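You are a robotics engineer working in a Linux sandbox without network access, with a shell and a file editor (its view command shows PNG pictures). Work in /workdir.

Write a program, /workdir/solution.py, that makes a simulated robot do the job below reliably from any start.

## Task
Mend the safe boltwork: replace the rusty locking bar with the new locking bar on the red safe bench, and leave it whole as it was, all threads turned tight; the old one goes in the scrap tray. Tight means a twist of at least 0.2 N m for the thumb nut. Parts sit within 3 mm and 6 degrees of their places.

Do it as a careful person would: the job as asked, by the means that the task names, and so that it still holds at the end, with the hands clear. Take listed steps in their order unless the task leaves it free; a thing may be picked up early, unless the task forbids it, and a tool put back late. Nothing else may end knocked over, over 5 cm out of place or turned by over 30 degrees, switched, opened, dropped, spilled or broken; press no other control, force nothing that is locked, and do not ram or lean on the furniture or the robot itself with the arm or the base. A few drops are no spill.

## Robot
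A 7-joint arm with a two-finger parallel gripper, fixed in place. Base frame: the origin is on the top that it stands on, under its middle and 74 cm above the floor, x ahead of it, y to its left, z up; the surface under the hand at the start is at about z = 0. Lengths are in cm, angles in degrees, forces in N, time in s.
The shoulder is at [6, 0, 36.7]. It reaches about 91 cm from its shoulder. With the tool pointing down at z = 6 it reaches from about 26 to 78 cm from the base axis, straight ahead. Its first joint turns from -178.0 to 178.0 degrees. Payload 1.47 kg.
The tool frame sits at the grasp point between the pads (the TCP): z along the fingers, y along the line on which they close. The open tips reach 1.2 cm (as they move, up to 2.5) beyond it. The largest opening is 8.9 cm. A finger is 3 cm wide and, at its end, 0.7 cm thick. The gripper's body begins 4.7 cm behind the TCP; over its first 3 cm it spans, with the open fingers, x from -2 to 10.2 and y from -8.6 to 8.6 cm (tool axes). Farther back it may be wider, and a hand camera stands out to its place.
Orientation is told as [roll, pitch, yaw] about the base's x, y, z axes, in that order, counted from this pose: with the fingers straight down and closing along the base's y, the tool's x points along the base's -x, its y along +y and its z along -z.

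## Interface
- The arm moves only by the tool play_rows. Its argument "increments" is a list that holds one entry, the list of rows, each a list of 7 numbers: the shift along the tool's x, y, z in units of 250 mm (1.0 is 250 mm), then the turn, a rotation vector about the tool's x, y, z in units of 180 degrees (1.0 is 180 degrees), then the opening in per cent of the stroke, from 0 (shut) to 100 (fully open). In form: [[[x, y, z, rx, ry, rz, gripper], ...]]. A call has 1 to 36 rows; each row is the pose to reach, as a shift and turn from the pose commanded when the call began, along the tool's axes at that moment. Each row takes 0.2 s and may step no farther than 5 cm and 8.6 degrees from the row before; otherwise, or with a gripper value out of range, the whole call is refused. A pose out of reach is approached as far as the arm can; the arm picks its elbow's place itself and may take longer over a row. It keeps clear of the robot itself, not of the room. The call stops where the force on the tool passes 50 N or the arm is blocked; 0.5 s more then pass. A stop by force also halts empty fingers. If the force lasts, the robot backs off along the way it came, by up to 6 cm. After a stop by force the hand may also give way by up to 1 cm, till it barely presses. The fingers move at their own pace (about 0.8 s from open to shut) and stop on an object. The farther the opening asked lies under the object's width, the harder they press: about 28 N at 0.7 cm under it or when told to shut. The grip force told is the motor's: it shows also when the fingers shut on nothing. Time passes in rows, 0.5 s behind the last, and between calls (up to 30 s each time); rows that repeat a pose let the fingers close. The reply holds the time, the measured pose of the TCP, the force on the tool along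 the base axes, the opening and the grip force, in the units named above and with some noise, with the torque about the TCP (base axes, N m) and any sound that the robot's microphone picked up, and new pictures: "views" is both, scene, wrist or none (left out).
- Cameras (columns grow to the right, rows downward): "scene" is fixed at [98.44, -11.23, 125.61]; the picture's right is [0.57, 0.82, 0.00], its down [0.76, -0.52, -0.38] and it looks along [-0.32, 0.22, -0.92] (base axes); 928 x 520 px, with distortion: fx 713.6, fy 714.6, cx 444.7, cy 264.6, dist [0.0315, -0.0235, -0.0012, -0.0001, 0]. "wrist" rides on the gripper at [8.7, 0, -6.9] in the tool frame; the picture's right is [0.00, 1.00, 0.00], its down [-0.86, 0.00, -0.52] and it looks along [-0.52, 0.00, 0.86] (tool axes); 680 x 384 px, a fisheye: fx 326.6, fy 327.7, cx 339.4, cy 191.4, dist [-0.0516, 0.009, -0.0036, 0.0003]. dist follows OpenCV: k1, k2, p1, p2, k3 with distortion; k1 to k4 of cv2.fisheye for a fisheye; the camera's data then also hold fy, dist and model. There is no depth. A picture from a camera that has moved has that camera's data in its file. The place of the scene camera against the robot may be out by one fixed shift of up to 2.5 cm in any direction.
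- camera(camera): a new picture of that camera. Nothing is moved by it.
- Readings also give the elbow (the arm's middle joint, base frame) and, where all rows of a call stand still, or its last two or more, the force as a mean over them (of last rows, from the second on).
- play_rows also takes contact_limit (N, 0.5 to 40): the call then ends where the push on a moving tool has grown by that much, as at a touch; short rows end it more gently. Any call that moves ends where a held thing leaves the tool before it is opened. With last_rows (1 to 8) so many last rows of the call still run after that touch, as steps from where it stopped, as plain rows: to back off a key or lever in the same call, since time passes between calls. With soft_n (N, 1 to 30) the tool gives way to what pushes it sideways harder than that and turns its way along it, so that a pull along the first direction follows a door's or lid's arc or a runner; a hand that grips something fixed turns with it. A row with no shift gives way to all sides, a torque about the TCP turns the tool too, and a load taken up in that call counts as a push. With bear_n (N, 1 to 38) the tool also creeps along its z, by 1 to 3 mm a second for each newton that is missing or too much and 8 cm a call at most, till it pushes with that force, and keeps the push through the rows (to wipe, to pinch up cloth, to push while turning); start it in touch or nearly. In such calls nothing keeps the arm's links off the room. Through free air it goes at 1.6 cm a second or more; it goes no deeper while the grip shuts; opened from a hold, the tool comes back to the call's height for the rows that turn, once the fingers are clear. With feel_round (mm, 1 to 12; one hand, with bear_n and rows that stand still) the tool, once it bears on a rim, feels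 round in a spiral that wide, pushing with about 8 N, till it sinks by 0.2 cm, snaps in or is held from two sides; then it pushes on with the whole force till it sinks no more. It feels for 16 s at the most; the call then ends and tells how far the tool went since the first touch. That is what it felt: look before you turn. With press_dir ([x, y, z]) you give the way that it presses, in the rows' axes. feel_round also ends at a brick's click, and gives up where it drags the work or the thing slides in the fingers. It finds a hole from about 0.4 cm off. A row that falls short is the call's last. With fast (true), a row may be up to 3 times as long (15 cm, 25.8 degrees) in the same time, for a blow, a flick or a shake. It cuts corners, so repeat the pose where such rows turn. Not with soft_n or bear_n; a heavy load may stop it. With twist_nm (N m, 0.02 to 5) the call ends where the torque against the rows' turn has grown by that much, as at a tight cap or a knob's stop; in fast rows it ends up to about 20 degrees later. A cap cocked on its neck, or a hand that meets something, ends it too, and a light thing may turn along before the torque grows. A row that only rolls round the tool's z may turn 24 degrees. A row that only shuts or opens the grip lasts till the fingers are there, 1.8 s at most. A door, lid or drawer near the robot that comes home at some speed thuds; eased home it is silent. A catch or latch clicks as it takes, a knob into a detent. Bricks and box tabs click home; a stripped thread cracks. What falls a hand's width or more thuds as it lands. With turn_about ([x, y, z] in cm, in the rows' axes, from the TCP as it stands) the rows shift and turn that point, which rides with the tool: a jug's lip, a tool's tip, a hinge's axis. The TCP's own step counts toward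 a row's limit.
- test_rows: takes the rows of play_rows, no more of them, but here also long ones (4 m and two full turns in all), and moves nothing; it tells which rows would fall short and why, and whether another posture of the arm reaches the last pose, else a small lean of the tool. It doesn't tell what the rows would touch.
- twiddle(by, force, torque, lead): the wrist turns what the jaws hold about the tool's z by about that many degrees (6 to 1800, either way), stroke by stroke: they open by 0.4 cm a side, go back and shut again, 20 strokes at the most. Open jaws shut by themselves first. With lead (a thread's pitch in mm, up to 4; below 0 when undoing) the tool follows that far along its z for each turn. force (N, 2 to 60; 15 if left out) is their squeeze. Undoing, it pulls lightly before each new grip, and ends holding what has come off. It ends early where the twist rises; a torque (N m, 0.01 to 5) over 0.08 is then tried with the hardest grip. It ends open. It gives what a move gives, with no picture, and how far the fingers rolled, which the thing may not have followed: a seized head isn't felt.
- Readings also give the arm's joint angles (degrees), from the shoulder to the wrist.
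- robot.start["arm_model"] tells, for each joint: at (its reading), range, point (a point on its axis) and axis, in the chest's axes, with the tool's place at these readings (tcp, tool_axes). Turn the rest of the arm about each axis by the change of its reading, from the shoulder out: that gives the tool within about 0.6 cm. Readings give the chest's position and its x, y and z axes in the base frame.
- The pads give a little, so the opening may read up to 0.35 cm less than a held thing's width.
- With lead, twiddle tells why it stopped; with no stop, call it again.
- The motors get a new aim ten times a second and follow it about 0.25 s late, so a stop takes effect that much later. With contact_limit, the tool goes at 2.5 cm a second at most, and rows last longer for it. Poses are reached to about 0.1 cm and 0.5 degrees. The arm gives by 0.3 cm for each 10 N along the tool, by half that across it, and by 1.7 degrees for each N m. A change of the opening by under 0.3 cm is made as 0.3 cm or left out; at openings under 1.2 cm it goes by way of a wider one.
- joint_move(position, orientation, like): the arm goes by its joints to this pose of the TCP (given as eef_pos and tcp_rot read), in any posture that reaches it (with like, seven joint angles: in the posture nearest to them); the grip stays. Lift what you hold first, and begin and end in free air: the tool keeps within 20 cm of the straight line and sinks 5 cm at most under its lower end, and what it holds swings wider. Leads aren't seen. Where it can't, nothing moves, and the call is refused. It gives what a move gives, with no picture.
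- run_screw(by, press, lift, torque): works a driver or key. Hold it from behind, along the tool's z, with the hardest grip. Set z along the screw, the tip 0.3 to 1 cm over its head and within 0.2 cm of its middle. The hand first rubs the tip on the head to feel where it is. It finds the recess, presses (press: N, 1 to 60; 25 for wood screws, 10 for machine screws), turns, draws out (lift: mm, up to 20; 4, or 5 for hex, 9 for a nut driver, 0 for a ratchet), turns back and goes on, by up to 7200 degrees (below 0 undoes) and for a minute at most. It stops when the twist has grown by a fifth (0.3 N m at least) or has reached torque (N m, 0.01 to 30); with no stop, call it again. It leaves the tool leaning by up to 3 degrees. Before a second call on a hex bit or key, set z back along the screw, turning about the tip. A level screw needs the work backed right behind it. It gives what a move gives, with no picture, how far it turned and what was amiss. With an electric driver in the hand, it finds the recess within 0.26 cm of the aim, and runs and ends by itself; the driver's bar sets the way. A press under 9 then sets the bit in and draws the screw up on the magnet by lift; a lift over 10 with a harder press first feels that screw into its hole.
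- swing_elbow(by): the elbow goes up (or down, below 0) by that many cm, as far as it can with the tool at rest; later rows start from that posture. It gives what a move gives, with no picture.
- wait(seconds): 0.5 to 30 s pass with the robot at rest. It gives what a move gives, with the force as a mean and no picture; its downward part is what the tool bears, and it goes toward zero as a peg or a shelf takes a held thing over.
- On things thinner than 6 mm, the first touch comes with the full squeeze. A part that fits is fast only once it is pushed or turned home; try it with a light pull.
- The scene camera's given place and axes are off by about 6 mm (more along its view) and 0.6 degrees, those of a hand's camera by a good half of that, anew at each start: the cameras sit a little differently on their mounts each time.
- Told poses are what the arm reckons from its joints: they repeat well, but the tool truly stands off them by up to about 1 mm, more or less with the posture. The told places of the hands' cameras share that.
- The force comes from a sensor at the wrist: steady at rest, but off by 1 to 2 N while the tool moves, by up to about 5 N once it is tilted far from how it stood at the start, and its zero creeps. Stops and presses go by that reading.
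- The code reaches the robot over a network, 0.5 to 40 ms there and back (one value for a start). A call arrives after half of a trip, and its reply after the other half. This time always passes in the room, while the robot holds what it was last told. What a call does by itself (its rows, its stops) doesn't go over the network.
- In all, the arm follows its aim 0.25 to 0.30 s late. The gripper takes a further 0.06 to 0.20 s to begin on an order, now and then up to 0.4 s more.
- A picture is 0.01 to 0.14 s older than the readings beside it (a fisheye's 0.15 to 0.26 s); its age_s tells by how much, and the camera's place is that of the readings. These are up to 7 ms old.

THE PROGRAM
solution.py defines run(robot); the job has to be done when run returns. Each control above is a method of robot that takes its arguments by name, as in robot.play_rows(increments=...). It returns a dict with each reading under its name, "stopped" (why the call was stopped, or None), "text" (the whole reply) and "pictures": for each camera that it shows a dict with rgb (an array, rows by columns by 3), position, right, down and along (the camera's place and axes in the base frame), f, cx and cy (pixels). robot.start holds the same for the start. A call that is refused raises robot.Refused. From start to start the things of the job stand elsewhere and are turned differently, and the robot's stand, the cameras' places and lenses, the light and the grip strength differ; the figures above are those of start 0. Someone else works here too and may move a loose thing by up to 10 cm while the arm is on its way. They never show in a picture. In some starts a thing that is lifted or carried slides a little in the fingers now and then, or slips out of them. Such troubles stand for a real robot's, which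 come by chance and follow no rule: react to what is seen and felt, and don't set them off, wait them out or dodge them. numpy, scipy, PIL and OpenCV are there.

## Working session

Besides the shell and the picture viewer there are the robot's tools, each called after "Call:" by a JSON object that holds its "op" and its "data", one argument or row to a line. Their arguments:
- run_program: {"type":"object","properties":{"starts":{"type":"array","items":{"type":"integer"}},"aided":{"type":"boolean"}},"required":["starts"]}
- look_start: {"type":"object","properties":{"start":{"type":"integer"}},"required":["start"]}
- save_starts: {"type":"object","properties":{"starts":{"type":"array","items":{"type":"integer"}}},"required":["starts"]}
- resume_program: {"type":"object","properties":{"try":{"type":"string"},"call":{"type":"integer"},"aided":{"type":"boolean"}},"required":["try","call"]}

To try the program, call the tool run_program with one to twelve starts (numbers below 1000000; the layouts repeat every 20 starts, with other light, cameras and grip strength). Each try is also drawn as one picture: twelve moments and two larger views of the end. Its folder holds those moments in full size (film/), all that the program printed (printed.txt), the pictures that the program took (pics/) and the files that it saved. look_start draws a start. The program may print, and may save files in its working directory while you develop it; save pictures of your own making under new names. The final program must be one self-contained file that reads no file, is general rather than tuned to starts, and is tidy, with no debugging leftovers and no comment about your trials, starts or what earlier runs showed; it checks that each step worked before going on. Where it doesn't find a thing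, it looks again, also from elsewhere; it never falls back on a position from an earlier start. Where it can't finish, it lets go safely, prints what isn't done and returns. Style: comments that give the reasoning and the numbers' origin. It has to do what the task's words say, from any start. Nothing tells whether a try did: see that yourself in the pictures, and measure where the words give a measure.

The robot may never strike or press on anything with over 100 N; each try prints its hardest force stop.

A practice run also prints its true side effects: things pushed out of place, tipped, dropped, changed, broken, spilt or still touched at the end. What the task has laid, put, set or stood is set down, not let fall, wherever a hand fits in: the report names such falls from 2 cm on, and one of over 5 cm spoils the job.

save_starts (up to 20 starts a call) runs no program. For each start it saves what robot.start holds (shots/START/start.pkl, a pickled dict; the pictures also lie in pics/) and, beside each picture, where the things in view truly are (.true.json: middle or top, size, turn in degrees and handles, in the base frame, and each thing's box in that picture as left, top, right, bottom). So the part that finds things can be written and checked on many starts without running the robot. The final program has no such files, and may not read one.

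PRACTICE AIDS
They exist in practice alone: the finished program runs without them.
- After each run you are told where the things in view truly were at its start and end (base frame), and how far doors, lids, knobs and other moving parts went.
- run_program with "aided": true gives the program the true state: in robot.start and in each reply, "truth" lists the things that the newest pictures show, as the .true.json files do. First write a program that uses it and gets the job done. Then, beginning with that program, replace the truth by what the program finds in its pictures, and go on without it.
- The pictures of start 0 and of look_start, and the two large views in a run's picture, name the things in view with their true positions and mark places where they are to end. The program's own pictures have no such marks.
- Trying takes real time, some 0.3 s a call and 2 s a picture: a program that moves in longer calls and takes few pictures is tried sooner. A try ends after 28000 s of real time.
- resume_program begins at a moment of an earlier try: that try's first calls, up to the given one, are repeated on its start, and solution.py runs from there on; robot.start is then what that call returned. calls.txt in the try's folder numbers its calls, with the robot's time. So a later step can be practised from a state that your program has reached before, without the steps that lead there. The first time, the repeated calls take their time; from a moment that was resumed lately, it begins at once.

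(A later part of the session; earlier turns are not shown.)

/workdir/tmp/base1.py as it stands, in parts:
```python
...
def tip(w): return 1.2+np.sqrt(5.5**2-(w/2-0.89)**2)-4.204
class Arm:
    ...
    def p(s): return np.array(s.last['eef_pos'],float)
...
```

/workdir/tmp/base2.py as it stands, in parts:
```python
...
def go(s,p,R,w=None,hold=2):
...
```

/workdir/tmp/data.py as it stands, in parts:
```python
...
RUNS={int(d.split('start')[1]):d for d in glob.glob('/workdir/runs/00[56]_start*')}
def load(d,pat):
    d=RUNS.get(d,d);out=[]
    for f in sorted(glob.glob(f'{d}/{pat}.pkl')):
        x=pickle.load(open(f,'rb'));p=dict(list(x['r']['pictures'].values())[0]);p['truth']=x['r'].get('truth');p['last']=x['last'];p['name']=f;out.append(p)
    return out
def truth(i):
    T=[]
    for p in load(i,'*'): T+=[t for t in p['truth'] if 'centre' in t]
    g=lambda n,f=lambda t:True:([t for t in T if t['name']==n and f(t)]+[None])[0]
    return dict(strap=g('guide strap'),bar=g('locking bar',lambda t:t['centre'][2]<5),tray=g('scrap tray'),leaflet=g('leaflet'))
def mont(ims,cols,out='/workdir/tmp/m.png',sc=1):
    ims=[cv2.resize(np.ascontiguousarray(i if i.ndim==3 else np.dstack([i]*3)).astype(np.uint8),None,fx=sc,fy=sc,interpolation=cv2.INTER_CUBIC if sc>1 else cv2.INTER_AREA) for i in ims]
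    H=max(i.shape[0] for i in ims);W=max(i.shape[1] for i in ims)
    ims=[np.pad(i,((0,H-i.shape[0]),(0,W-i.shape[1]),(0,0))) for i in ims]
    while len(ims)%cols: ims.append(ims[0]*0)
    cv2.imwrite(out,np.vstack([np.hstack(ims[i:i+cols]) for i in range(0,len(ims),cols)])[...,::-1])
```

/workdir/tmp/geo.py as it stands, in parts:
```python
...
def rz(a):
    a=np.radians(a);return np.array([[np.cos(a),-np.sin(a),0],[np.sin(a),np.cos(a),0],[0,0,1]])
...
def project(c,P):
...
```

View /workdir/tmp/m.png

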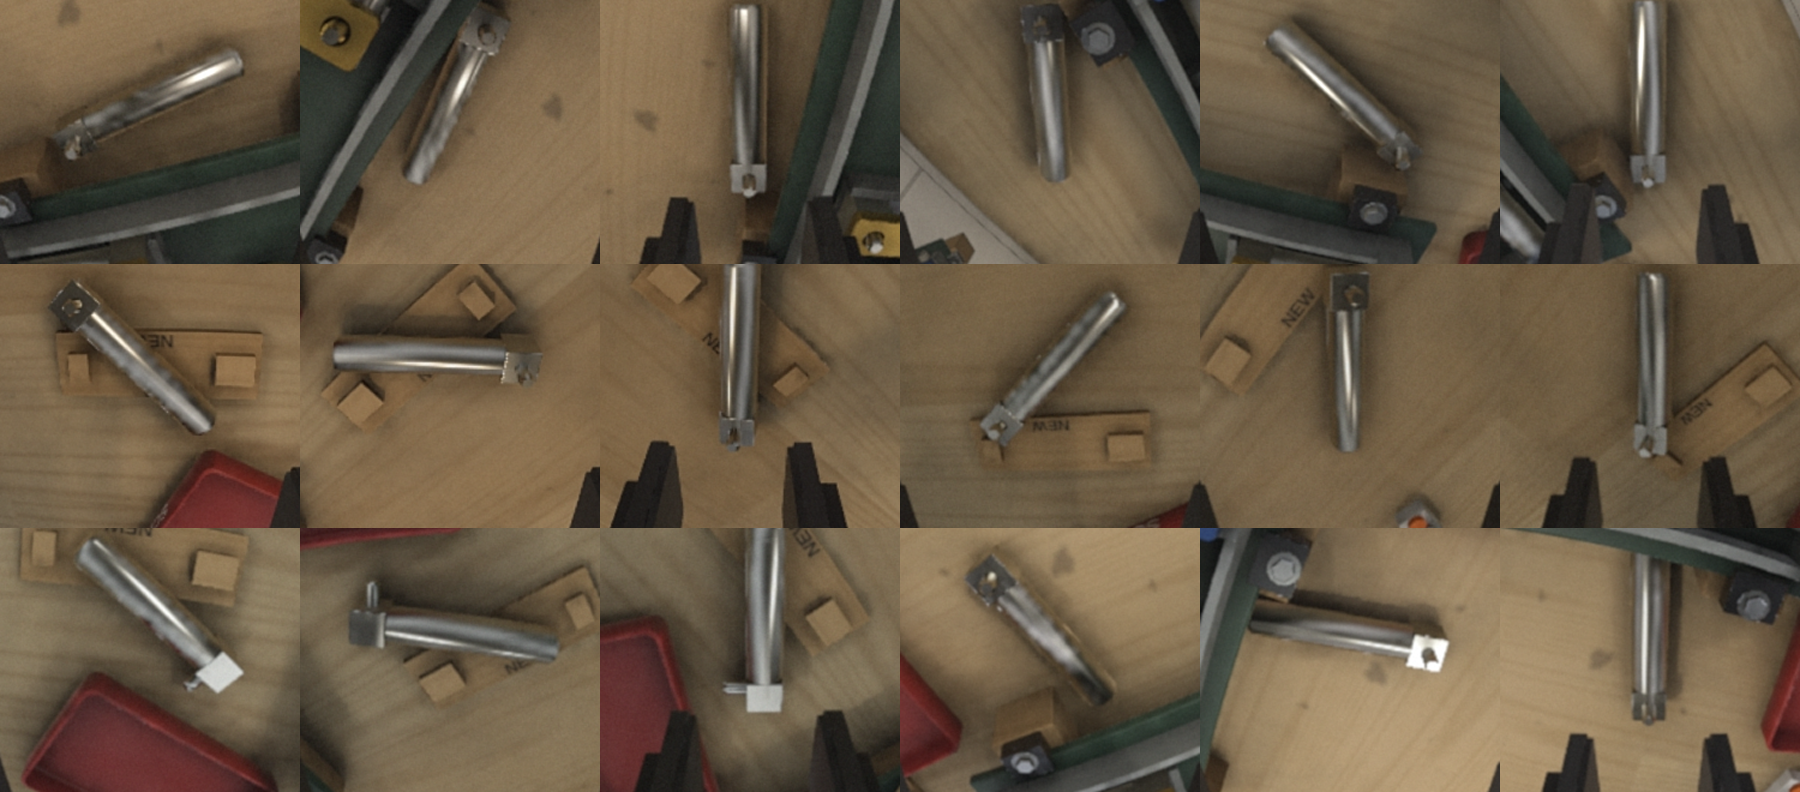

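```bash
cd /workdir/tmp; cat > col.py <<'E'
from data import *
from geo import project,rz
np.set_printoptions(precision=2,suppress=True,linewidth=200)
for i in sorted(RUNS):
    t=truth(i);o=np.array(t['strap']['centre'])*[1,1,0];C=rz(t['strap']['yaw'])
    ps=load(i,'*_over')+load(i,'*_cal')
    ps.append(pickle.load(open(f'../shots/{i}/start.pkl','rb'))['pictures']['scene'])
    def ch(p,P):
        uv=project(p,np.array(P,float)@C.T+o).round().astype(int);H,W=p['rgb'].shape[:2]
        uv=uv[(uv[:,0]>0)&(uv[:,0]<W)&(uv[:,1]>0)&(uv[:,1]<(240 if W<700 else H))]
        if not len(uv): return np.full(3,np.nan)
        c=np.median(cv2.blur(p['rgb'],(3,3))[uv[:,1],uv[:,0]],0)+4.;return np.array([np.log(c[0]/c[1]),np.log(c[2]/c[1]),c[1]])
    wood=np.array([ch(p,[(x,y,0) for x in range(-20,20,2) for y in range(-30,-18,2)]) for p in ps]);w=wood[0]
    s=f'{i:2d} wood {w} sd {np.nanstd(wood[:-1],0)[:2]} sc {wood[-1]}'
    tr=C.T@(np.array(t['tray']['centre'])-o)
    for n,P in dict(blue=[(0,0,8),(0,5.5,8),(0,-5.5,8)],brass=[(-7.6,2.5,7.9),(-7.6,-2.5,7.9),(-10,0,7.9)],rust=[(-4,0,6.4)],tray=[tr],steel=[(-4,5,6.9),(-4,-5,6.9)],rest=[(14,-5.6,.4)]).items():
        c=np.array([ch(p,P) for p in ps[:4]]);s+=f' {n}{np.nanmedian(c,0)[:2]-w[:2]}'
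    if i%2==0: print(s)
E
python3 col.py; python3 -c "
from data import *
mont([p['rgb'] for i in (7,18) for p in load(i,'*_over')],3,sc=.85)"
```

```text
 0 wood [  0.22  -0.33 124.  ] sd [0.01 0.01] sc [  0.22  -0.34 126.  ] blue[-0.41  0.67] brass[ 0.05 -0.4 ] rust[0.34 0.01] tray[0.58 0.25] steel[-0.12  0.19] rest[ 0.04 -0.05]
 2 wood [  0.16  -0.29 118.  ] sd [0. 0.] sc [  0.15  -0.32 117.  ] blue[-0.45  0.7 ] brass[ 0.04 -0.38] rust[0.31 0.02] tray[0.65 0.25] steel[-0.14  0.25] rest[ 0.05 -0.06]
 4 wood [  0.17  -0.27 122.  ] sd [0. 0.] sc [  0.18  -0.31 133.  ] blue[-0.48  0.72] brass[ 0.05 -0.38] rust[ 0.35 -0.02] tray[0.62 0.27] steel[-0.11  0.18] rest[ 0.05 -0.05]
 6 wood [  0.18  -0.3  125.5 ] sd [0.   0.01] sc [  0.19  -0.3  117.  ] blue[-0.42  0.67] brass[ 0.05 -0.35] rust[0.3 0. ] tray[0.6  0.24] steel[-0.14  0.21] rest[ 0.05 -0.05]
 8 wood [  0.18  -0.33 123.5 ] sd [0.01 0.  ] sc [  0.14  -0.29 118.  ] blue[-0.45  0.69] brass[ 0.04 -0.42] rust[ 0.31 -0.01] tray[0.6  0.25] steel[-0.13  0.23] rest[ 0.04 -0.06]
10 wood [  0.2   -0.33 116.  ] sd [0.01 0.01] sc [  0.15  -0.31 132.  ] blue[-0.47  0.64] brass[ 0.03 -0.34] rust[0.29 0.02] tray[0.64 0.27] steel[-0.14  0.21] rest[ 0.07 -0.09]
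12 wood [  0.14  -0.28 116.  ] sd [0. 0.] sc [  0.16  -0.27 127.  ] blue[-0.45  0.69] brass[ 0.05 -0.38] rust[0.33 0.01] tray[0.58 0.28] steel[-0.15  0.26] rest[ 0.04 -0.04]
16 wood [  0.16  -0.32 109.  ] sd [0.01 0.01] sc [ 0.2  -0.33 99.  ] blue[-0.42  0.68] brass[ 0.05 -0.36] rust[0.32 0.02] tray[0.64 0.25] steel[-0.14  0.24] rest[ 0.05 -0.04]
18 wood [  0.14  -0.27 142.  ] sd [0. 0.] sc [  0.17  -0.29 142.  ] blue[-0.43  0.69] brass[ 0.05 -0.39] rust[0.31 0.02] tray[0.71 0.24] steel[-0.11  0.18] rest[ 0.06 -0.06]
```

View /workdir/tmp/m.png

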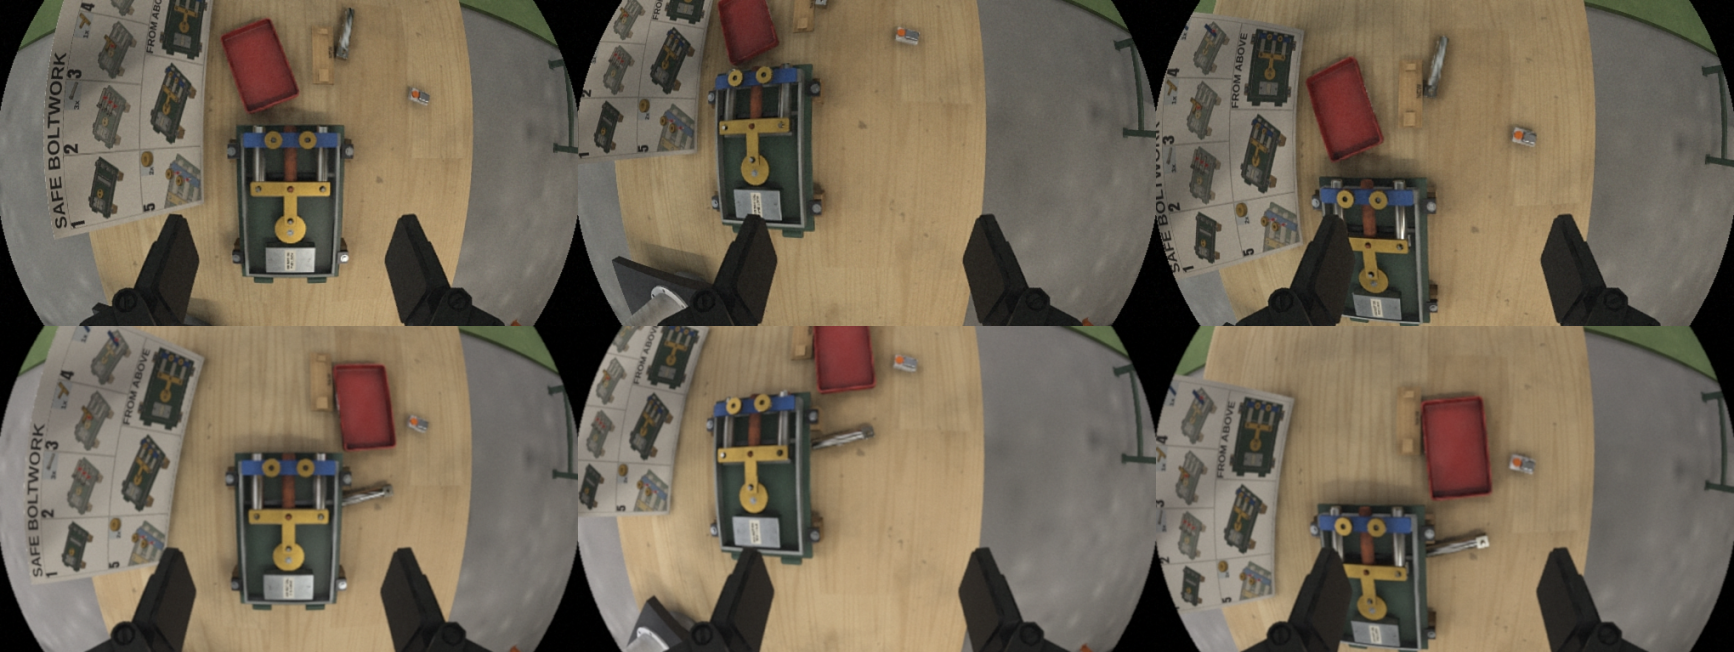

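```bash
mkdir -p /workdir/src; cd /workdir/src; cat > a_geometry.py <<'E'
"""Mend the safe boltwork: exchange the rusty locking bar for the new one.

The leaflet builds the boltwork up as bars, bolt carrier, guide strap, thumb
nuts.  So nuts, strap and carrier come off and are parked on the bench, the
rusty bar goes to the scrap tray, and the new bar and the parked parts go in.

Every part is found in the hand camera's pictures just before it is gripped,
measured again between the fingers before it is fitted, and looked at once
more after it has been let go.

Units are cm, degrees, N and N m.  A pose is a 4 x 4 matrix.  The case frame
has its origin on the bench under the middle of the guide strap, x along the
bars toward their tips and z up.
"""
import itertools

import cv2
import numpy as np
from scipy.spatial.transform import Rotation

# ------------------------------------------------------------------ poses

UP = np.array([0.0, 0.0, 1.0])
inv = np.linalg.inv
norm = np.linalg.norm


def pose(position=(0, 0, 0), rotvec=(0, 0, 0)):
    result = np.eye(4)
    result[:3, :3] = cv2.Rodrigues(np.radians(np.asarray(rotvec, float)))[0]
    result[:3, 3] = position
    return result


def shift(x=0.0, y=0.0, z=0.0):
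    return pose((x, y, z))


def turn(x=0.0, y=0.0, z=0.0):
    return pose(rotvec=(x, y, z))


def apply(frame, points):
    return np.asarray(points, float) @ frame[:3, :3].T + frame[:3, 3]


def moved_to(frame, position):
    result = frame.copy()
    result[:3, 3] = position
    return result


def at_height(frame, z):
    return moved_to(frame, (frame[0, 3], frame[1, 3], z))


def rotvec_of(frame):
    return Rotation.from_matrix(frame[:3, :3]).as_rotvec(degrees=True)


def yaw_of(frame):
    return np.degrees(np.arctan2(frame[1, 0], frame[0, 0]))


def tilt_of(frame):
    """The angle between a frame's z axis and the vertical."""
    return np.degrees(np.arccos(np.clip(frame[2, 2], -1, 1)))


def wrap(angle):
    return (angle + 180) % 360 - 180


def ramp(value, low, high):
    return np.clip((value - low) / (high - low), 0, 1)


class Trouble(Exception):
    """A step has not worked; the message says what was seen or felt."""


# ----------------------------------------------------------------- shapes


def circle(radius, x=0.0, y=0.0, sides=24):
    angles = np.arange(sides) * 2 * np.pi / sides
    return np.c_[x + radius * np.cos(angles), y + radius * np.sin(angles)]


def polygon(corners, step=0.35):
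    """An outline in short pieces, since the fisheye bends long edges."""
    corners = np.array(corners, float)
    return np.vstack([np.linspace(a, b, int(np.ceil(norm(b - a) / step)), endpoint=False)
                      for a, b in zip(corners, np.roll(corners, -1, 0))])


def rectangle(x0, x1, y0, y1, step=0.35):
    return polygon([(x0, y0), (x1, y0), (x1, y1), (x0, y1)], step)


class Solid:
    """A body made of prisms, as far as needed to draw it and trace its outline."""

    def __init__(self, colour=None):
        self.colour = colour
        self.points = np.zeros((0, 3))
        self.normals = np.zeros((0, 3))
        self.centres = np.zeros((0, 3))
        self.edges = np.zeros((0, 4), int)  # from, to, own face, face beyond
        self.patches = []                   # (loops, face of each) that never overlap

    def prism(self, outline, levels, holes=(), frame=np.eye(4), scales=None):
        """Adds an anticlockwise outline drawn out through the given heights."""
        scales = np.ones(len(levels)) if scales is None else scales
        owner, tops, bottoms = {}, [], []

        def face(loops):
            corners = self.points[loops[0]]
            normal = np.cross(corners, np.roll(corners, -1, 0)).sum(0)
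            index = len(self.normals)
            self.normals = np.vstack([self.normals, normal / norm(normal)])
            self.centres = np.vstack([self.centres, corners.mean(0)])
            for loop in loops:
                owner.update({edge: index for edge in zip(loop, np.roll(loop, -1))})
            return index

        for ring in [outline] + [hole[::-1] for hole in holes]:
            grid = len(self.points) + np.arange(len(levels) * len(ring)).reshape(len(levels), -1)
            layers = [np.c_[ring * s, np.full(len(ring), z)] for z, s in zip(levels, scales)]
            self.points = np.vstack([self.points, apply(frame, np.vstack(layers))])
            after = np.roll(grid, -1, 1)
            quads = np.stack([grid[:-1], after[:-1], after[1:], grid[1:]], -1).reshape(-1, 4)
            self.patches.append((quads, [face([quad]) for quad in quads]))
            tops.append(grid[-1])
            bottoms.append(grid[0, ::-1])
        for loops in (tops, bottoms):
            self.patches.append((loops, [face(loops)] * len(loops)))
        self.edges = np.vstack([self.edges, [(a, b, f, owner[b, a]) for (a, b), f in owner.items()]])
        return self

    def box(self, x0, x1, y0, y1, z0, z1, step=2.0):
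        levels = np.linspace(z0, z1, int(np.ceil((z1 - z0) / step)) + 1)
        return self.prism(rectangle(x0, x1, y0, y1, step), levels)

    def shown(self, eye):
        """Which faces show the body's colour to a camera at this place."""
        rays = self.centres - eye[:3, 3]
        rays /= norm(rays, axis=1, keepdims=True)
        facing = np.sum(rays * self.normals, 1)
        return facing < 0, rays - 2 * facing[:, None] * self.normals


# The parts' sizes were measured in rectified pictures of the hand camera.
# Nut and plates have their origin in their lower face, the carrier's at its
# middle hole; a bar has it on its axis, halfway from the head to the tip.
NUT_RADIUS, NUT_HEIGHT, PLATE = 1.3, 1.6, 0.7
STUDS_Y = (-2.5, 2.5)
BAR_HALF, PIN_X = 5.4, -4.4
TRAY_HALF, TRAY_RIM, TRAY_FLOOR, TRAY_WALL = (8.0, 5.0), 2.4, 0.4, 0.4

NUT = Solid("brass").prism(circle(NUT_RADIUS, sides=36), [0.4, 0.8, 1.2, NUT_HEIGHT], [circle(0.44)])
STRAP = Solid("blue").prism(rectangle(-1.1, 1.1, -7.2, 7.2), [0, PLATE],
                            [circle(0.5, y=y) for y in STUDS_Y])
CARRIER = Solid("brass").prism(
    polygon([(1.1, -6.2), (1.1, 6.2), (-1.1, 6.2), (-1.1, 1), (-6.2, 1), (-6.2, -1),
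             (-1.1, -1), (-1.1, -6.2)]), [0, PLATE],
    [circle(0.52, x, y) for x, y in [(0, -5), (0, 0), (0, 5), (-5.2, 0)]])
TRAY = Solid("red").box(-TRAY_HALF[0], TRAY_HALF[0], -TRAY_HALF[1], TRAY_HALF[1], 0, TRAY_RIM, 0.6)


def bar_solid(colour):
    """Square head, round shank with a chamfered tip, and the pin on the head."""
    levels = np.r_[np.linspace(PIN_X + 1, BAR_HALF - 0.3, 15), BAR_HALF]
    bar = Solid(colour).box(-BAR_HALF, PIN_X + 1, -1, 1, -1, 1, 0.25)
    bar.prism(circle(1.0, sides=40), levels, frame=turn(y=90), scales=[1] * 15 + [0.8])
    return bar.prism(circle(0.35, PIN_X, sides=16), np.linspace(1, 2.3, 6))


NEW_BAR, RUSTY_BAR = bar_solid("steel"), bar_solid("rust")

# Where the parts sit in the case frame.
NUT_SEATS = [shift(0, y, 8.0) for y in STUDS_Y]
STRAP_SEAT = shift(0, 0, 7.3)
CARRIER_SEAT = shift(-7.6, 0, 7.2)
BAR_SEAT = shift(-3.2, 0, 6.2)


def fingertip(width):
    """How far the tips reach past the TCP: 1.2 when open, swinging out on 5.5 cm links."""
    return np.sqrt(5.5 ** 2 - (width / 2 - 0.89) ** 2) - 3.0

E
cat > b_vision.py <<'E'

# ----------------------------------------------------------------- seeing


class View:
    """One picture with its camera; `hidden` marks pixels that tell nothing."""

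    # Log of red and of blue over green for the bench's wood under neutral light.
    WOOD = np.array([0.175, -0.305])

    def __init__(self, picture, wood=WOOD, correction=np.eye(4)):
        self.picture, self.wood = picture, wood
        self.rgb = np.asarray(picture["rgb"], np.float32)
        self.told = np.eye(4)
        self.told[:3] = np.array([picture[k] for k in ("right", "down", "along", "position")], float).T
        self.camera = self.told @ correction
        self.tool = None
        self.colours = {}
        rows, columns = np.indices(self.rgb.shape[:2])
        # The fisheye's image circle is as wide as its picture.
        outside = np.hypot(columns - picture["cx"], rows - picture["cy"]) > picture["cx"] - 6
        self.hidden = outside & (picture.get("model") == "fisheye")

    def pixels(self, local):
        """Columns and rows of points given in the camera's axes (OpenCV's lens models)."""
        lens = self.picture
        k = lens.get("dist", np.zeros(5))
        x, y, z = local[..., 0], local[..., 1], local[..., 2]
        if lens.get("model") == "fisheye":
            radius = np.hypot(x, y) + 1e-9
            angle = np.minimum(np.arctan2(radius, z), 1.9)
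            scale = angle * np.polyval([k[3], k[2], k[1], k[0], 1], angle ** 2) / radius
            u, v = x * scale, y * scale
        else:
            x, y = (np.clip(c / np.maximum(z, 1e-3), -1, 1) for c in (x, y))
            r2 = x * x + y * y
            scale = np.polyval([k[4], k[1], k[0], 1], r2)
            u = x * scale + 2 * k[2] * x * y + k[3] * (r2 + 2 * x * x)
            v = y * scale + k[2] * (r2 + 2 * y * y) + 2 * k[3] * x * y
        return np.stack([lens["cx"] + lens["f"] * u, lens["cy"] + lens.get("fy", lens["f"]) * v], -1)

    def project(self, points):
        return self.pixels(apply(inv(self.camera), points))

    def chroma(self):
        smooth = np.log(cv2.GaussianBlur(self.rgb, (0, 0), 0.7) + 4)  # 4 tames the grain in the dark
        return smooth[..., [0, 2]] - smooth[..., [1]]

    def colour(self, name):
        """How much each pixel looks like a material, from 0 to 1.

        Against the wood, which cancels the camera's cast, the (red, blue)
        chromas are: strap (-.45, .68), brass (.05, -.38), rust (.32, .01),
        tray (.62, .25), steel and paper (-.13, .22), the bar's rest (.05, -.06).
        """
        if not self.colours:
            red, blue = np.moveaxis(self.chroma() - np.float32(self.wood), -1, 0)
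            lit = ramp(self.rgb.max(-1), 22, 38)
            self.colours = {
                "blue": ramp(blue - red, 0.55, 0.95) * ramp(blue, 0.3, 0.5),
                "brass": ramp(-blue, 0.08, 0.26) * lit,
                "rust": ramp(red, 0.08, 0.24) * ramp(blue, 0.2, 0.1) * ramp(blue, -0.25, -0.12),
                "red": ramp(red + blue, 0.35, 0.6) * ramp(red, 0.15, 0.3),
                "steel": ramp(blue - red, 0.07, 0.27) * ramp(blue - red, 0.8, 0.6) * ramp(red, -0.32, -0.24),
                "wood": ramp(np.hypot(red, blue), 0.2, 0.12) * lit,
                "rest": ramp(red - blue, 0.03, 0.1) * ramp(np.hypot(red, blue), 0.3, 0.2),
            }
        return self.colours[name]

    def faces(self, solid, place):
        """The faces that show a solid's colour.  Polished steel is grey only
        where it mirrors what is above; elsewhere it takes the bench's colour."""
        facing, mirrored = solid.shown(inv(place) @ self.camera)
        if solid.colour == "steel":
            return facing & (mirrored @ place[2, :3] > 0.05)
        return facing

    def mask(self, solid, place, grow=0):
        shown = self.faces(solid, place)
        corners = np.round(self.project(apply(place, solid.points)) * 16).astype(np.int32)
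        mask = np.zeros(self.hidden.shape, np.uint8)
        for loops, faces in solid.patches:
            drawn = [corners[loops[i]] for i in np.flatnonzero(shown[faces])]
            if drawn:
                cv2.fillPoly(mask, drawn, 1, shift=4)
        return cv2.dilate(mask, np.ones((2 * grow + 1,) * 2, np.uint8)) > 0

    def behind(self, solid, place, grow=2):
        """The same view, less what this solid covers."""
        view = object.__new__(View)
        view.__dict__.update(self.__dict__, hidden=self.hidden | self.mask(solid, place, grow))
        return view


def sample(image, pixels, border=0.0):
    pixels = np.asarray(pixels, np.float32)
    grid = pixels if pixels.ndim == 3 else pixels[None]
    values = cv2.remap(np.asarray(image, np.float32), grid, None, cv2.INTER_LINEAR,
                       borderMode=cv2.BORDER_CONSTANT, borderValue=border)
    return values if pixels.ndim == 3 else values[0]


def match_outline(view, solid, place, reach):
    """Looks up to `reach` pixels to either side of a solid's outline for its true edge.

    Returns points of the solid, the outline's normal at each, and where the
    edge was found along that normal.
    """
    shown = view.faces(solid, place)
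    edges = solid.edges[shown[solid.edges[:, 2]] & ~shown[solid.edges[:, 3]]]
    points = solid.points[edges[:, :2]].mean(1)
    ends = view.project(apply(place, solid.points[edges[:, :2]]))
    along = ends[:, 1] - ends[:, 0]
    normals = np.c_[-along[:, 1], along[:, 0]] / (norm(along, axis=1, keepdims=True) + 1e-9)
    middles = view.project(apply(place, points))

    def profile(image, offsets, border=0.0):
        return sample(image, middles[:, None] + offsets[..., None] * normals[:, None], border)

    # The colour's fall over 2 px on either side, in half-pixel steps; nearer falls count more.
    offsets = np.arange(-reach - 2, reach + 2.1, 0.5)
    fall = cv2.filter2D(profile(view.colour(solid.colour), offsets), -1,
                        np.float32([[1, 1, 1, 1, 0, -1, -1, -1, -1]]) / 4)[:, 4:-4]
    fall *= profile(view.hidden, offsets[4:-4], 1.0) < 0.01
    best = np.argmax(fall * np.exp(-0.5 * (offsets[4:-4] / reach) ** 2), 1)
    found = offsets[4:-4][best]
    good = (fall[np.arange(len(best)), best] > 0.25) & (np.abs(found) < reach)
    good &= profile(view.mask(solid, place), np.array([2.0]))[:, 0] < 0.5
    good &= sample(view.hidden, middles, 1.0) < 0.01

    # Colour ratios pull an edge toward its darker side, so the last word goes
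    # to the place where the raw pixels are halfway between the two sides.
    raw = profile(view.rgb, found[:, None] + np.arange(-2.5, 2.6, 0.5))
    contrast = raw[:, :1] - raw[:, -1:]
    inside = np.sum((raw - raw[:, -1:]) * contrast, -1) / (np.sum(contrast ** 2, -1) + 1)
    found = found + 0.5 * np.clip(inside, 0, 1).sum(1) - 2.75
    return points[good], normals[good], (np.sum(middles * normals, 1) + found)[good]


def fit_outlines(scene, spread, reaches):
    """Robust least squares of outlines onto edges, with a shrinking search.

    scene(x) lists (view, its camera, solid, its place) for the parameters x,
    which are expected to be zero, give or take `spread`.
    """
    spread = np.asarray(spread, float)
    x = np.zeros(len(spread))
    for reach in reaches:
        matches = []
        for view, camera, solid, place in scene(x):
            view.camera = camera
            matches.append(match_outline(view, solid, place, reach))

        def misses(at):
            return np.concatenate([
                np.sum(view.pixels(apply(inv(camera) @ place, points)) * normals, 1) - found
                for (view, camera, _, place), (points, normals, found) in zip(scene(at), matches)])

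        miss = misses(x)
        slopes = np.stack([(misses(x + 0.01 * step) - miss) / 0.01 for step in np.diag(spread)], 1)
        change = np.zeros(len(x))
        for _ in range(6):
            # Cauchy weights; neighbouring points err alike, so each counts as good to 2 px only.
            weights = 0.25 / (1 + ((miss + slopes @ change) / (0.3 * reach)) ** 2)
            change = -np.linalg.solve((slopes.T * weights) @ slopes + np.eye(len(x)),
                                      (slopes.T * weights) @ miss + x / spread)
        x = x + change * spread
    return x


def fit_pose(views, solid, guess, spread, reaches=(8, 6, 4, 3, 2), axes=np.eye(4)):
    """Refines a solid's pose.  `spread` says how far it may have shifted along
    and turned about the given axes, the turns being about its own origin."""
    pivot = moved_to(axes, guess[:3, 3])

    def place(x):
        return pivot @ pose(x[:3], x[3:]) @ inv(pivot) @ guess

    return place(fit_outlines(lambda x: [(v, v.camera, solid, place(x)) for v in views], spread, reaches))


def likeness(views, solid, place):
    """The share of a solid's colour inside its outline less that just outside: 1 at best."""
    inner, outer = [], []
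    for view in views:
        colour, body = view.colour(solid.colour), view.mask(solid, place)
        inner.append(colour[body & ~view.hidden])
        outer.append(colour[view.mask(solid, place, 4) & ~body & ~view.hidden])
    inner, outer = np.concatenate(inner), np.concatenate(outer)
    return float(inner.mean() - outer.mean()) if min(len(inner), len(outer)) > 30 else 0.0


class Plan:
    """A level rectangle in some frame, onto which views are rectified."""

    def __init__(self, frame, x_range, y_range, cell):
        self.frame, self.cell = frame, cell
        self.xs, self.ys = np.arange(*x_range, cell), np.arange(*y_range, cell)
        self.grid = np.stack(np.meshgrid(self.xs, self.ys), -1)

    def layers(self, views, colours, z):
        """Each colour's mean over the views that show a cell, and whether any does."""
        points = apply(self.frame, np.dstack([self.grid, np.full(self.grid.shape[:2], z)]))
        sums, count = np.zeros((len(colours),) + points.shape[:2], np.float32), 0
        for view in views:
            pixels = view.project(points)
            seen = sample(view.hidden, pixels, 1.0) < 0.01
            sums += [sample(view.colour(name), pixels) * seen for name in colours]
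            count = count + seen
        return np.float32(sums / np.maximum(count, 1)), count > 0

    def stencil(self, outlines, yaw, radius):
        half = int(radius / self.cell)
        image = np.zeros((2 * half + 1,) * 2, np.uint8)
        for outline in outlines:
            corners = outline @ turn(z=yaw)[:2, :2].T / self.cell + half
            cv2.fillPoly(image, [np.round(corners * 16).astype(np.int32)], 1, shift=4)
        return image

    def search(self, terms, yaws, radius, count=1):
        """The best places for a pattern, as (score, pose), at least 3 cm apart.

        Each term is (layer, outlines, weight): the layer's mean under the outlines counts so much.
        """
        best = np.full(self.grid.shape[:2], -np.inf)
        best_yaw = np.zeros(best.shape)
        for yaw in yaws:
            score = 0
            for layer, outlines, weight in terms:
                stencil = np.float32(self.stencil(outlines, yaw, radius))
                score = score + weight * cv2.filter2D(layer, -1, stencil / stencil.sum(),
                                                      borderType=cv2.BORDER_CONSTANT)
            best_yaw[score > best] = yaw
            best = np.maximum(best, score)
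        found = []
        for _ in range(count):
            cell = np.unravel_index(np.argmax(best), best.shape)
            found.append((float(best[cell]), self.frame @ pose((*self.grid[cell], 0), (0, 0, best_yaw[cell]))))
            best[norm(self.grid - self.grid[cell], axis=-1) < 3] = -np.inf
        return found


def find_case(view):
    """The case's rough pose from the blue strap with the brass T behind it, or None."""
    plan = Plan(np.eye(4), (-60, 95), (-95, 95), 0.4)
    (blue, brass), _ = plan.layers([view], ["blue", "brass"], STRAP_SEAT[2, 3] + PLATE)
    strap_ends = [rectangle(-0.8, 0.8, 4.2, 7), rectangle(-0.8, 0.8, -7, -4.2)]
    tee = [rectangle(-8.4, -6.8, -6, 6), rectangle(-16, -8, -0.8, 0.8)]
    gaps = [rectangle(-5.8, -2.5, -6, 6), rectangle(-16, -10, 3.5, 6), rectangle(-16, -10, -6, -3.5)]
    score, case = plan.search([(blue, strap_ends, 0.5), (brass, tee, 0.5), (blue + brass, gaps, -1)],
                              range(0, 360, 5), 18)[0]
    return (case if score > 0.5 else None), score


def calibrate(views, case):
    """Fits the case's pose and the hand camera's true place on its mount together.

    The two can be told apart because the views are turned and tilted against each other.
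    """
    seated = [(STRAP, STRAP_SEAT), (CARRIER, CARRIER_SEAT)] + [(NUT, seat) for seat in NUT_SEATS]

    def unpack(x):
        return case @ pose(x[:3], (0, 0, x[3])), pose(x[4:7], x[7:])

    def scene(x):
        frame, correction = unpack(x)
        return [(view, view.told @ correction, solid, frame @ seat) for view in views for solid, seat in seated]

    # The mount is said to be off by some 3.5 mm and 0.35 degrees.
    return unpack(fit_outlines(scene, [1, 1, 0.1, 3] + [0.4] * 3 + [0.5] * 3, (20, 14, 9, 6, 4, 3, 2, 2)))

E
cd ../tmp; cat > lib.py <<'E'
import glob
exec(''.join(open(f).read() for f in sorted(glob.glob('/workdir/src/[a-z]_*.py'))))
from data import *
np.set_printoptions(precision=2,suppress=True,linewidth=200)
def overlay(v,items,crop=None,sc=3):
    im=cv2.resize(v.rgb.astype(np.uint8),None,fx=sc,fy=sc,interpolation=cv2.INTER_CUBIC)
    h=cv2.resize(v.hidden.astype(np.uint8),None,fx=sc,fy=sc,interpolation=cv2.INTER_NEAREST)
    cv2.drawContours(im,cv2.findContours(h,cv2.RETR_LIST,cv2.CHAIN_APPROX_NONE)[0],-1,(255,0,255),1)
    for solid,place in items:
        sh=v.faces(solid,place);E=solid.edges
        for e,c in ((E[sh[E[:,2]]&sh[E[:,3]]&(np.sum(solid.normals[E[:,2]]*solid.normals[E[:,3]],1)<.5)],(0,255,255)),(E[sh[E[:,2]]&~sh[E[:,3]]],(0,255,0))):
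            for q in (v.project(apply(place,solid.points[e[:,:2]].mean(1)))+.5)*sc-.5: cv2.circle(im,tuple(int(round(t)) for t in q),1 if sc>2 else 0,c,-1)
    if crop is not None:
        if len(crop)==2:
            c=v.project(items[0][1][:3,3]).astype(int);x=int(np.clip(c[0]-crop[0]//2,0,v.rgb.shape[1]-crop[0]));y=int(np.clip(c[1]-crop[1]//2,0,v.rgb.shape[0]-crop[1]));crop=(x,y,x+crop[0],y+crop[1])
        im=im[int(crop[1]*sc):int(crop[3]*sc),int(crop[0]*sc):int(crop[2]*sc)]
    return im
def truecase(i):
    t=truth(i)['strap'];return pose((*t['centre'][:2],0),(0,0,t['yaw']))
E
cat > t1.py <<'E'
from lib import *
import time
out={}
for i in sorted(RUNS):
    T=truecase(i);t0=time.time()
    c0,s0=find_case(View(pickle.load(open(f'../shots/{i}/start.pkl','rb'))['pictures']['scene']))
    c1,s1=find_case(View(load(i,'*_over')[0]));t1=time.time()
    vs=[View(p) for p in load(i,'*_cal')]
    c2,D=calibrate(vs,c1);out[i]=(c2,D)
    e=lambda c:np.r_[(inv(T)@c)[:3,3],yaw_of(inv(T)@c)]
    print(i,f'{s0:.2f} {s1:.2f}',e(c0),e(c1),'fit',e(c2),D[:3,3],rotvec_of(D),f'{t1-t0:.1f} {time.time()-t1:.1f}')
    if i==0: mont([overlay(v,[(STRAP,c2@STRAP_SEAT),(CARRIER,c2@CARRIER_SEAT)]+[(NUT,c2@s) for s in NUT_SEATS],(170,0,470,290)) for v in (vs[1],vs[4])],2)
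pickle.dump(out,open('cal.pk','wb'))
E
python3 t1.py
```

```text
0 0.85 0.92 [-0.28  2.97  0.   -0.  ] [ 0.28  0.71  0.   -0.  ] fit [-0.04 -0.03 -0.02  0.14] [ 0.28  0.23 -0.11] [-0.1   0.4   0.29] 2.6 0.4
1 0.90 0.91 [ 0.2 -1.2  0.   0. ] [1.  0.4 0.  0. ] fit [ 0.   -0.12 -0.03  0.3 ] [ 0.12  0.38 -0.01] [-0.53  0.2  -0.09] 2.5 0.4
2 0.90 0.95 [ 0.8 -1.4  0.   0. ] [-0.4 -0.2  0.   0. ] fit [-0.02  0.   -0.03 -0.18] [ 0.05 -0.36 -0.19] [ 0.01 -0.15  0.35] 2.6 0.3
3 0.92 0.90 [0.  0.6 0.  0. ] [0.  0.2 0.  0. ] fit [ 0.03 -0.08 -0.09 -0.44] [-0.04 -0.26 -0.25] [-0.25 -0.21  0.13] 2.5 0.3
4 0.90 0.91 [ 0.57  1.13  0.   -0.  ] [ 0.28  0.28  0.   -0.  ] fit [-0.03 -0.07  0.02 -0.17] [ 0.27  0.   -0.21] [-0.58 -0.04  0.14] 2.7 0.3
5 0.86 0.92 [ 0.78 -1.34  0.   -0.  ] [-0.35  0.35  0.   -0.  ] fit [-0.05  0.05 -0.02 -0.06] [ 0.27 -0.34  0.16] [-0.01  0.1  -0.01] 2.6 0.4
6 0.90 0.92 [ 0.4 -0.6  0.   0. ] [0.  0.2 0.  0. ] fit [ 0.06 -0.03 -0.01 -0.  ] [-0.04 -0.25  0.05] [-0.05  0.18  0.37] 2.6 0.4
7 0.90 0.92 [-3.  -0.8  0.   0. ] [-0.2 -0.4  0.   0. ] fit [ 0.05 -0.05  0.    0.04] [-0.1  -0.28 -0.21] [-0.21 -0.14 -0.04] 2.6 0.3
8 0.88 0.89 [-0.28 -0.28  0.   -0.  ] [-0.28  0.28  0.   -0.  ] fit [-0.07 -0.07  0.01  0.02] [ 0.06 -0.02 -1.1 ] [ 0.14 -0.04  0.21] 2.6 0.4
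9 0.86 0.88 [-0.4  1.4  0.   0. ] [-0.   0.2  0.   0. ] fit [ 0.01 -0.   -0.04 -0.14] [ 0.07  0.07 -0.67] [-0.14  0.02  0.12] 2.8 0.4
10 0.92 0.94 [ 0.07  0.49  0.   -0.  ] [ 0.35  0.78  0.   -0.  ] fit [ 0.08 -0.04 -0.   -0.32] [0.55 0.52 0.05] [0.22 0.17 0.1 ] 3.0 0.4
12 0.83 0.94 [1.4 0.8 0.  0. ] [-0.2  0.   0.   0. ] fit [ 0.01 -0.02 -0.05 -0.32] [ 0.01 -0.24  0.11] [ 0.1  -0.29  0.16] 3.0 0.4
15 0.91 0.93 [0.6 0.6 0.  0. ] [-0.2  0.6  0.   0. ] fit [-0.01  0.02 -0.   -0.11] [ 0.22 -0.27  0.34] [ 0.01  0.25 -0.08] 2.7 0.3
16 0.90 0.90 [ 0.57  2.12  0.   -0.  ] [-0.28  0.14  0.   -0.  ] fit [-0.03  0.   -0.04 -0.25] [ 0.08 -0.19 -0.64] [-0.07 -0.22  0.35] 2.6 0.3
17 0.91 0.92 [ 1.91  0.92  0.   -0.  ] [ 0.49 -0.49  0.   -0.  ] fit [ 0.1   0.04 -0.12  0.15] [-0.13  0.2   0.73] [-0.06 -0.28 -0.07] 2.5 0.3
18 0.88 0.90 [ 0.85  2.12  0.   -0.  ] [-0.57  0.14  0.   -0.  ] fit [-0.05  0.04 -0.06 -0.16] [ 0.03 -0.54 -0.2 ] [-0.16  0.09  0.1 ] 2.4 0.3
```

View /workdir/tmp/m.png

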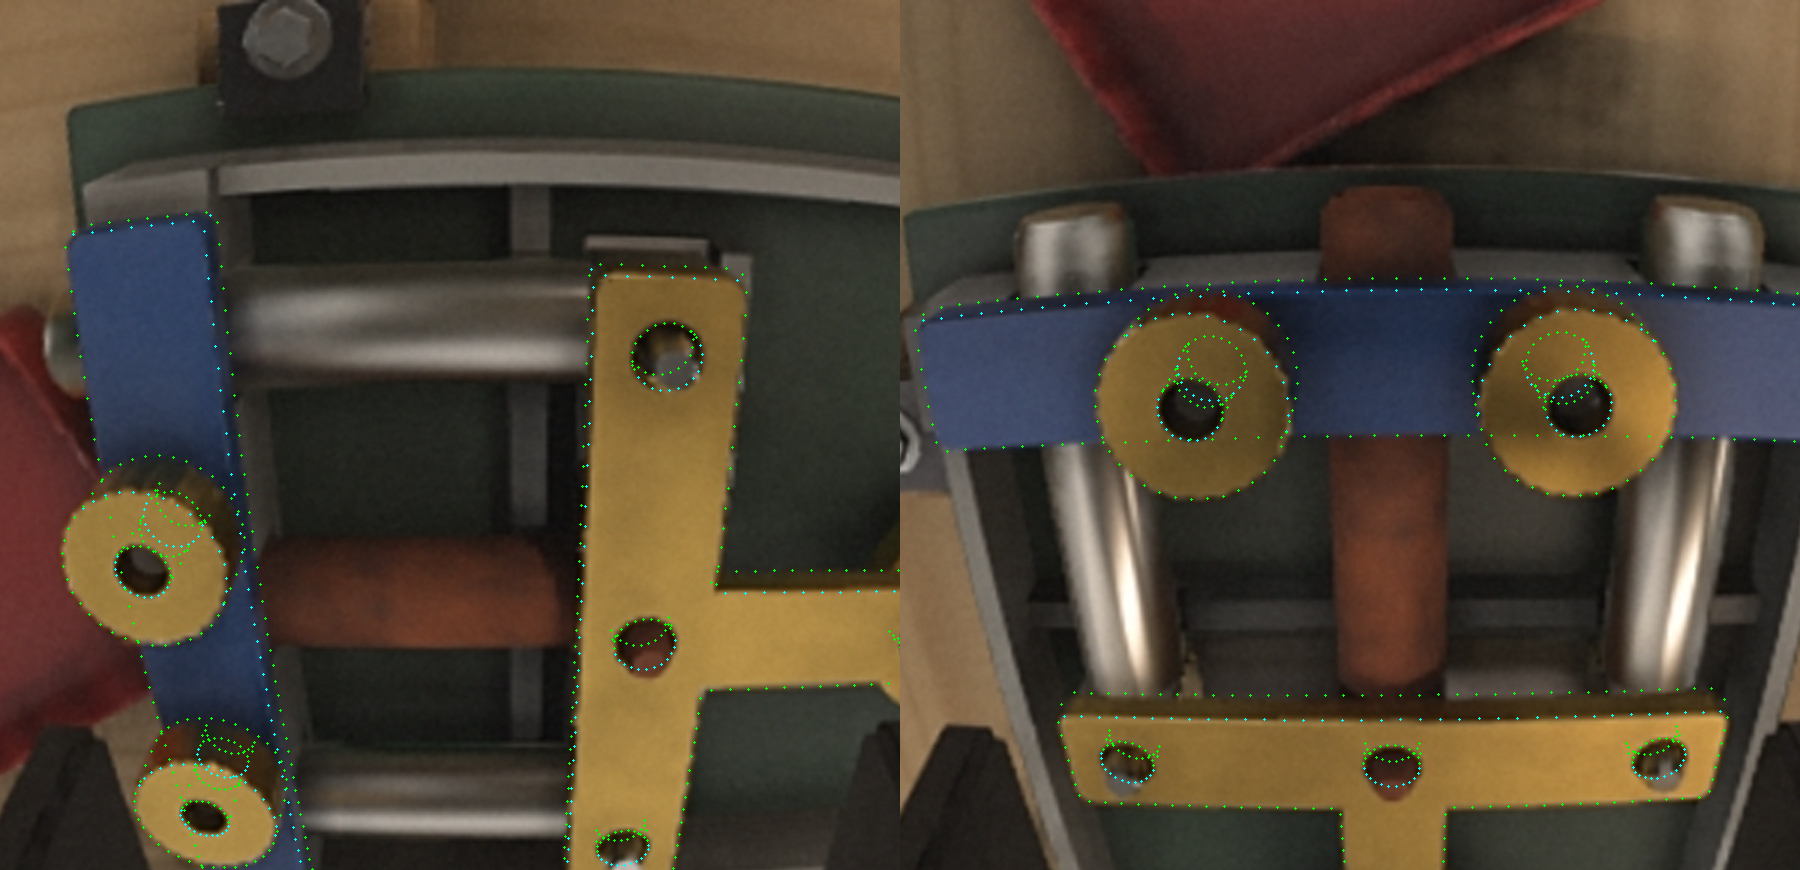

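```bash
cd /workdir/tmp; cat > t2.py <<'E'
from lib import *
case,D=pickle.load(open('cal.pk','rb'))[0]
B=[(-25.4,2.6,-8.5,8.5,3.0,3.6),(-24.3,-1.1,6.9,7.4,3.6,6.8),(-24.3,-1.1,-7.4,-6.9,3.6,6.8),(-24.3,-23.8,-7.4,7.4,3.6,6.8),
(-1.1,1.1,1.1,3.9,3.6,7.3),(-1.1,1.1,-3.9,-1.1,3.6,7.3),(-1.1,1.1,6.1,7.4,3.6,7.3),(-1.1,1.1,-7.4,-6.1,3.6,7.3),
(-6.0,-5.4,1.1,3.9,3.6,5.6),(-9.2,-8.7,-6.2,6.2,3.6,6.4),(-23.2,-18.2,-4.2,4.2,3.6,5.8),(-4.3,-2.3,-10.4,-8.2,3.6,4.3),(-4.8,-1.8,-10.5,10.5,0,3),(-21,-19,-10.4,-8.2,3.6,4.3),(-21.5,-18.5,-10.5,10.5,0,3)]
it=[(Solid().box(*b,step=.25),case) for b in B]+[(Solid().prism(circle(2.9,-14.8,sides=60),[3.7,4.5]),case),(Solid().prism(circle(.35,-12.8),[4.5,8.5]),case),(Solid().prism(circle(.4,0,2.5),[7.3,9.3]),case),(RUSTY_BAR,case@shift(y=5)@BAR_SEAT)]
d='../runs/003_start0'
ps=load(d,'042*')+load(d,'045*')+load(d,'044*')+load(0,'013*')
mont([overlay(View(p,correction=D),it,c,2.4) for p,c in zip(ps,[(150,0,550,280),(150,0,550,280),(130,20,530,300),(60,0,460,280)])],2)
E
python3 t2.py
```

```text
(no output)
```

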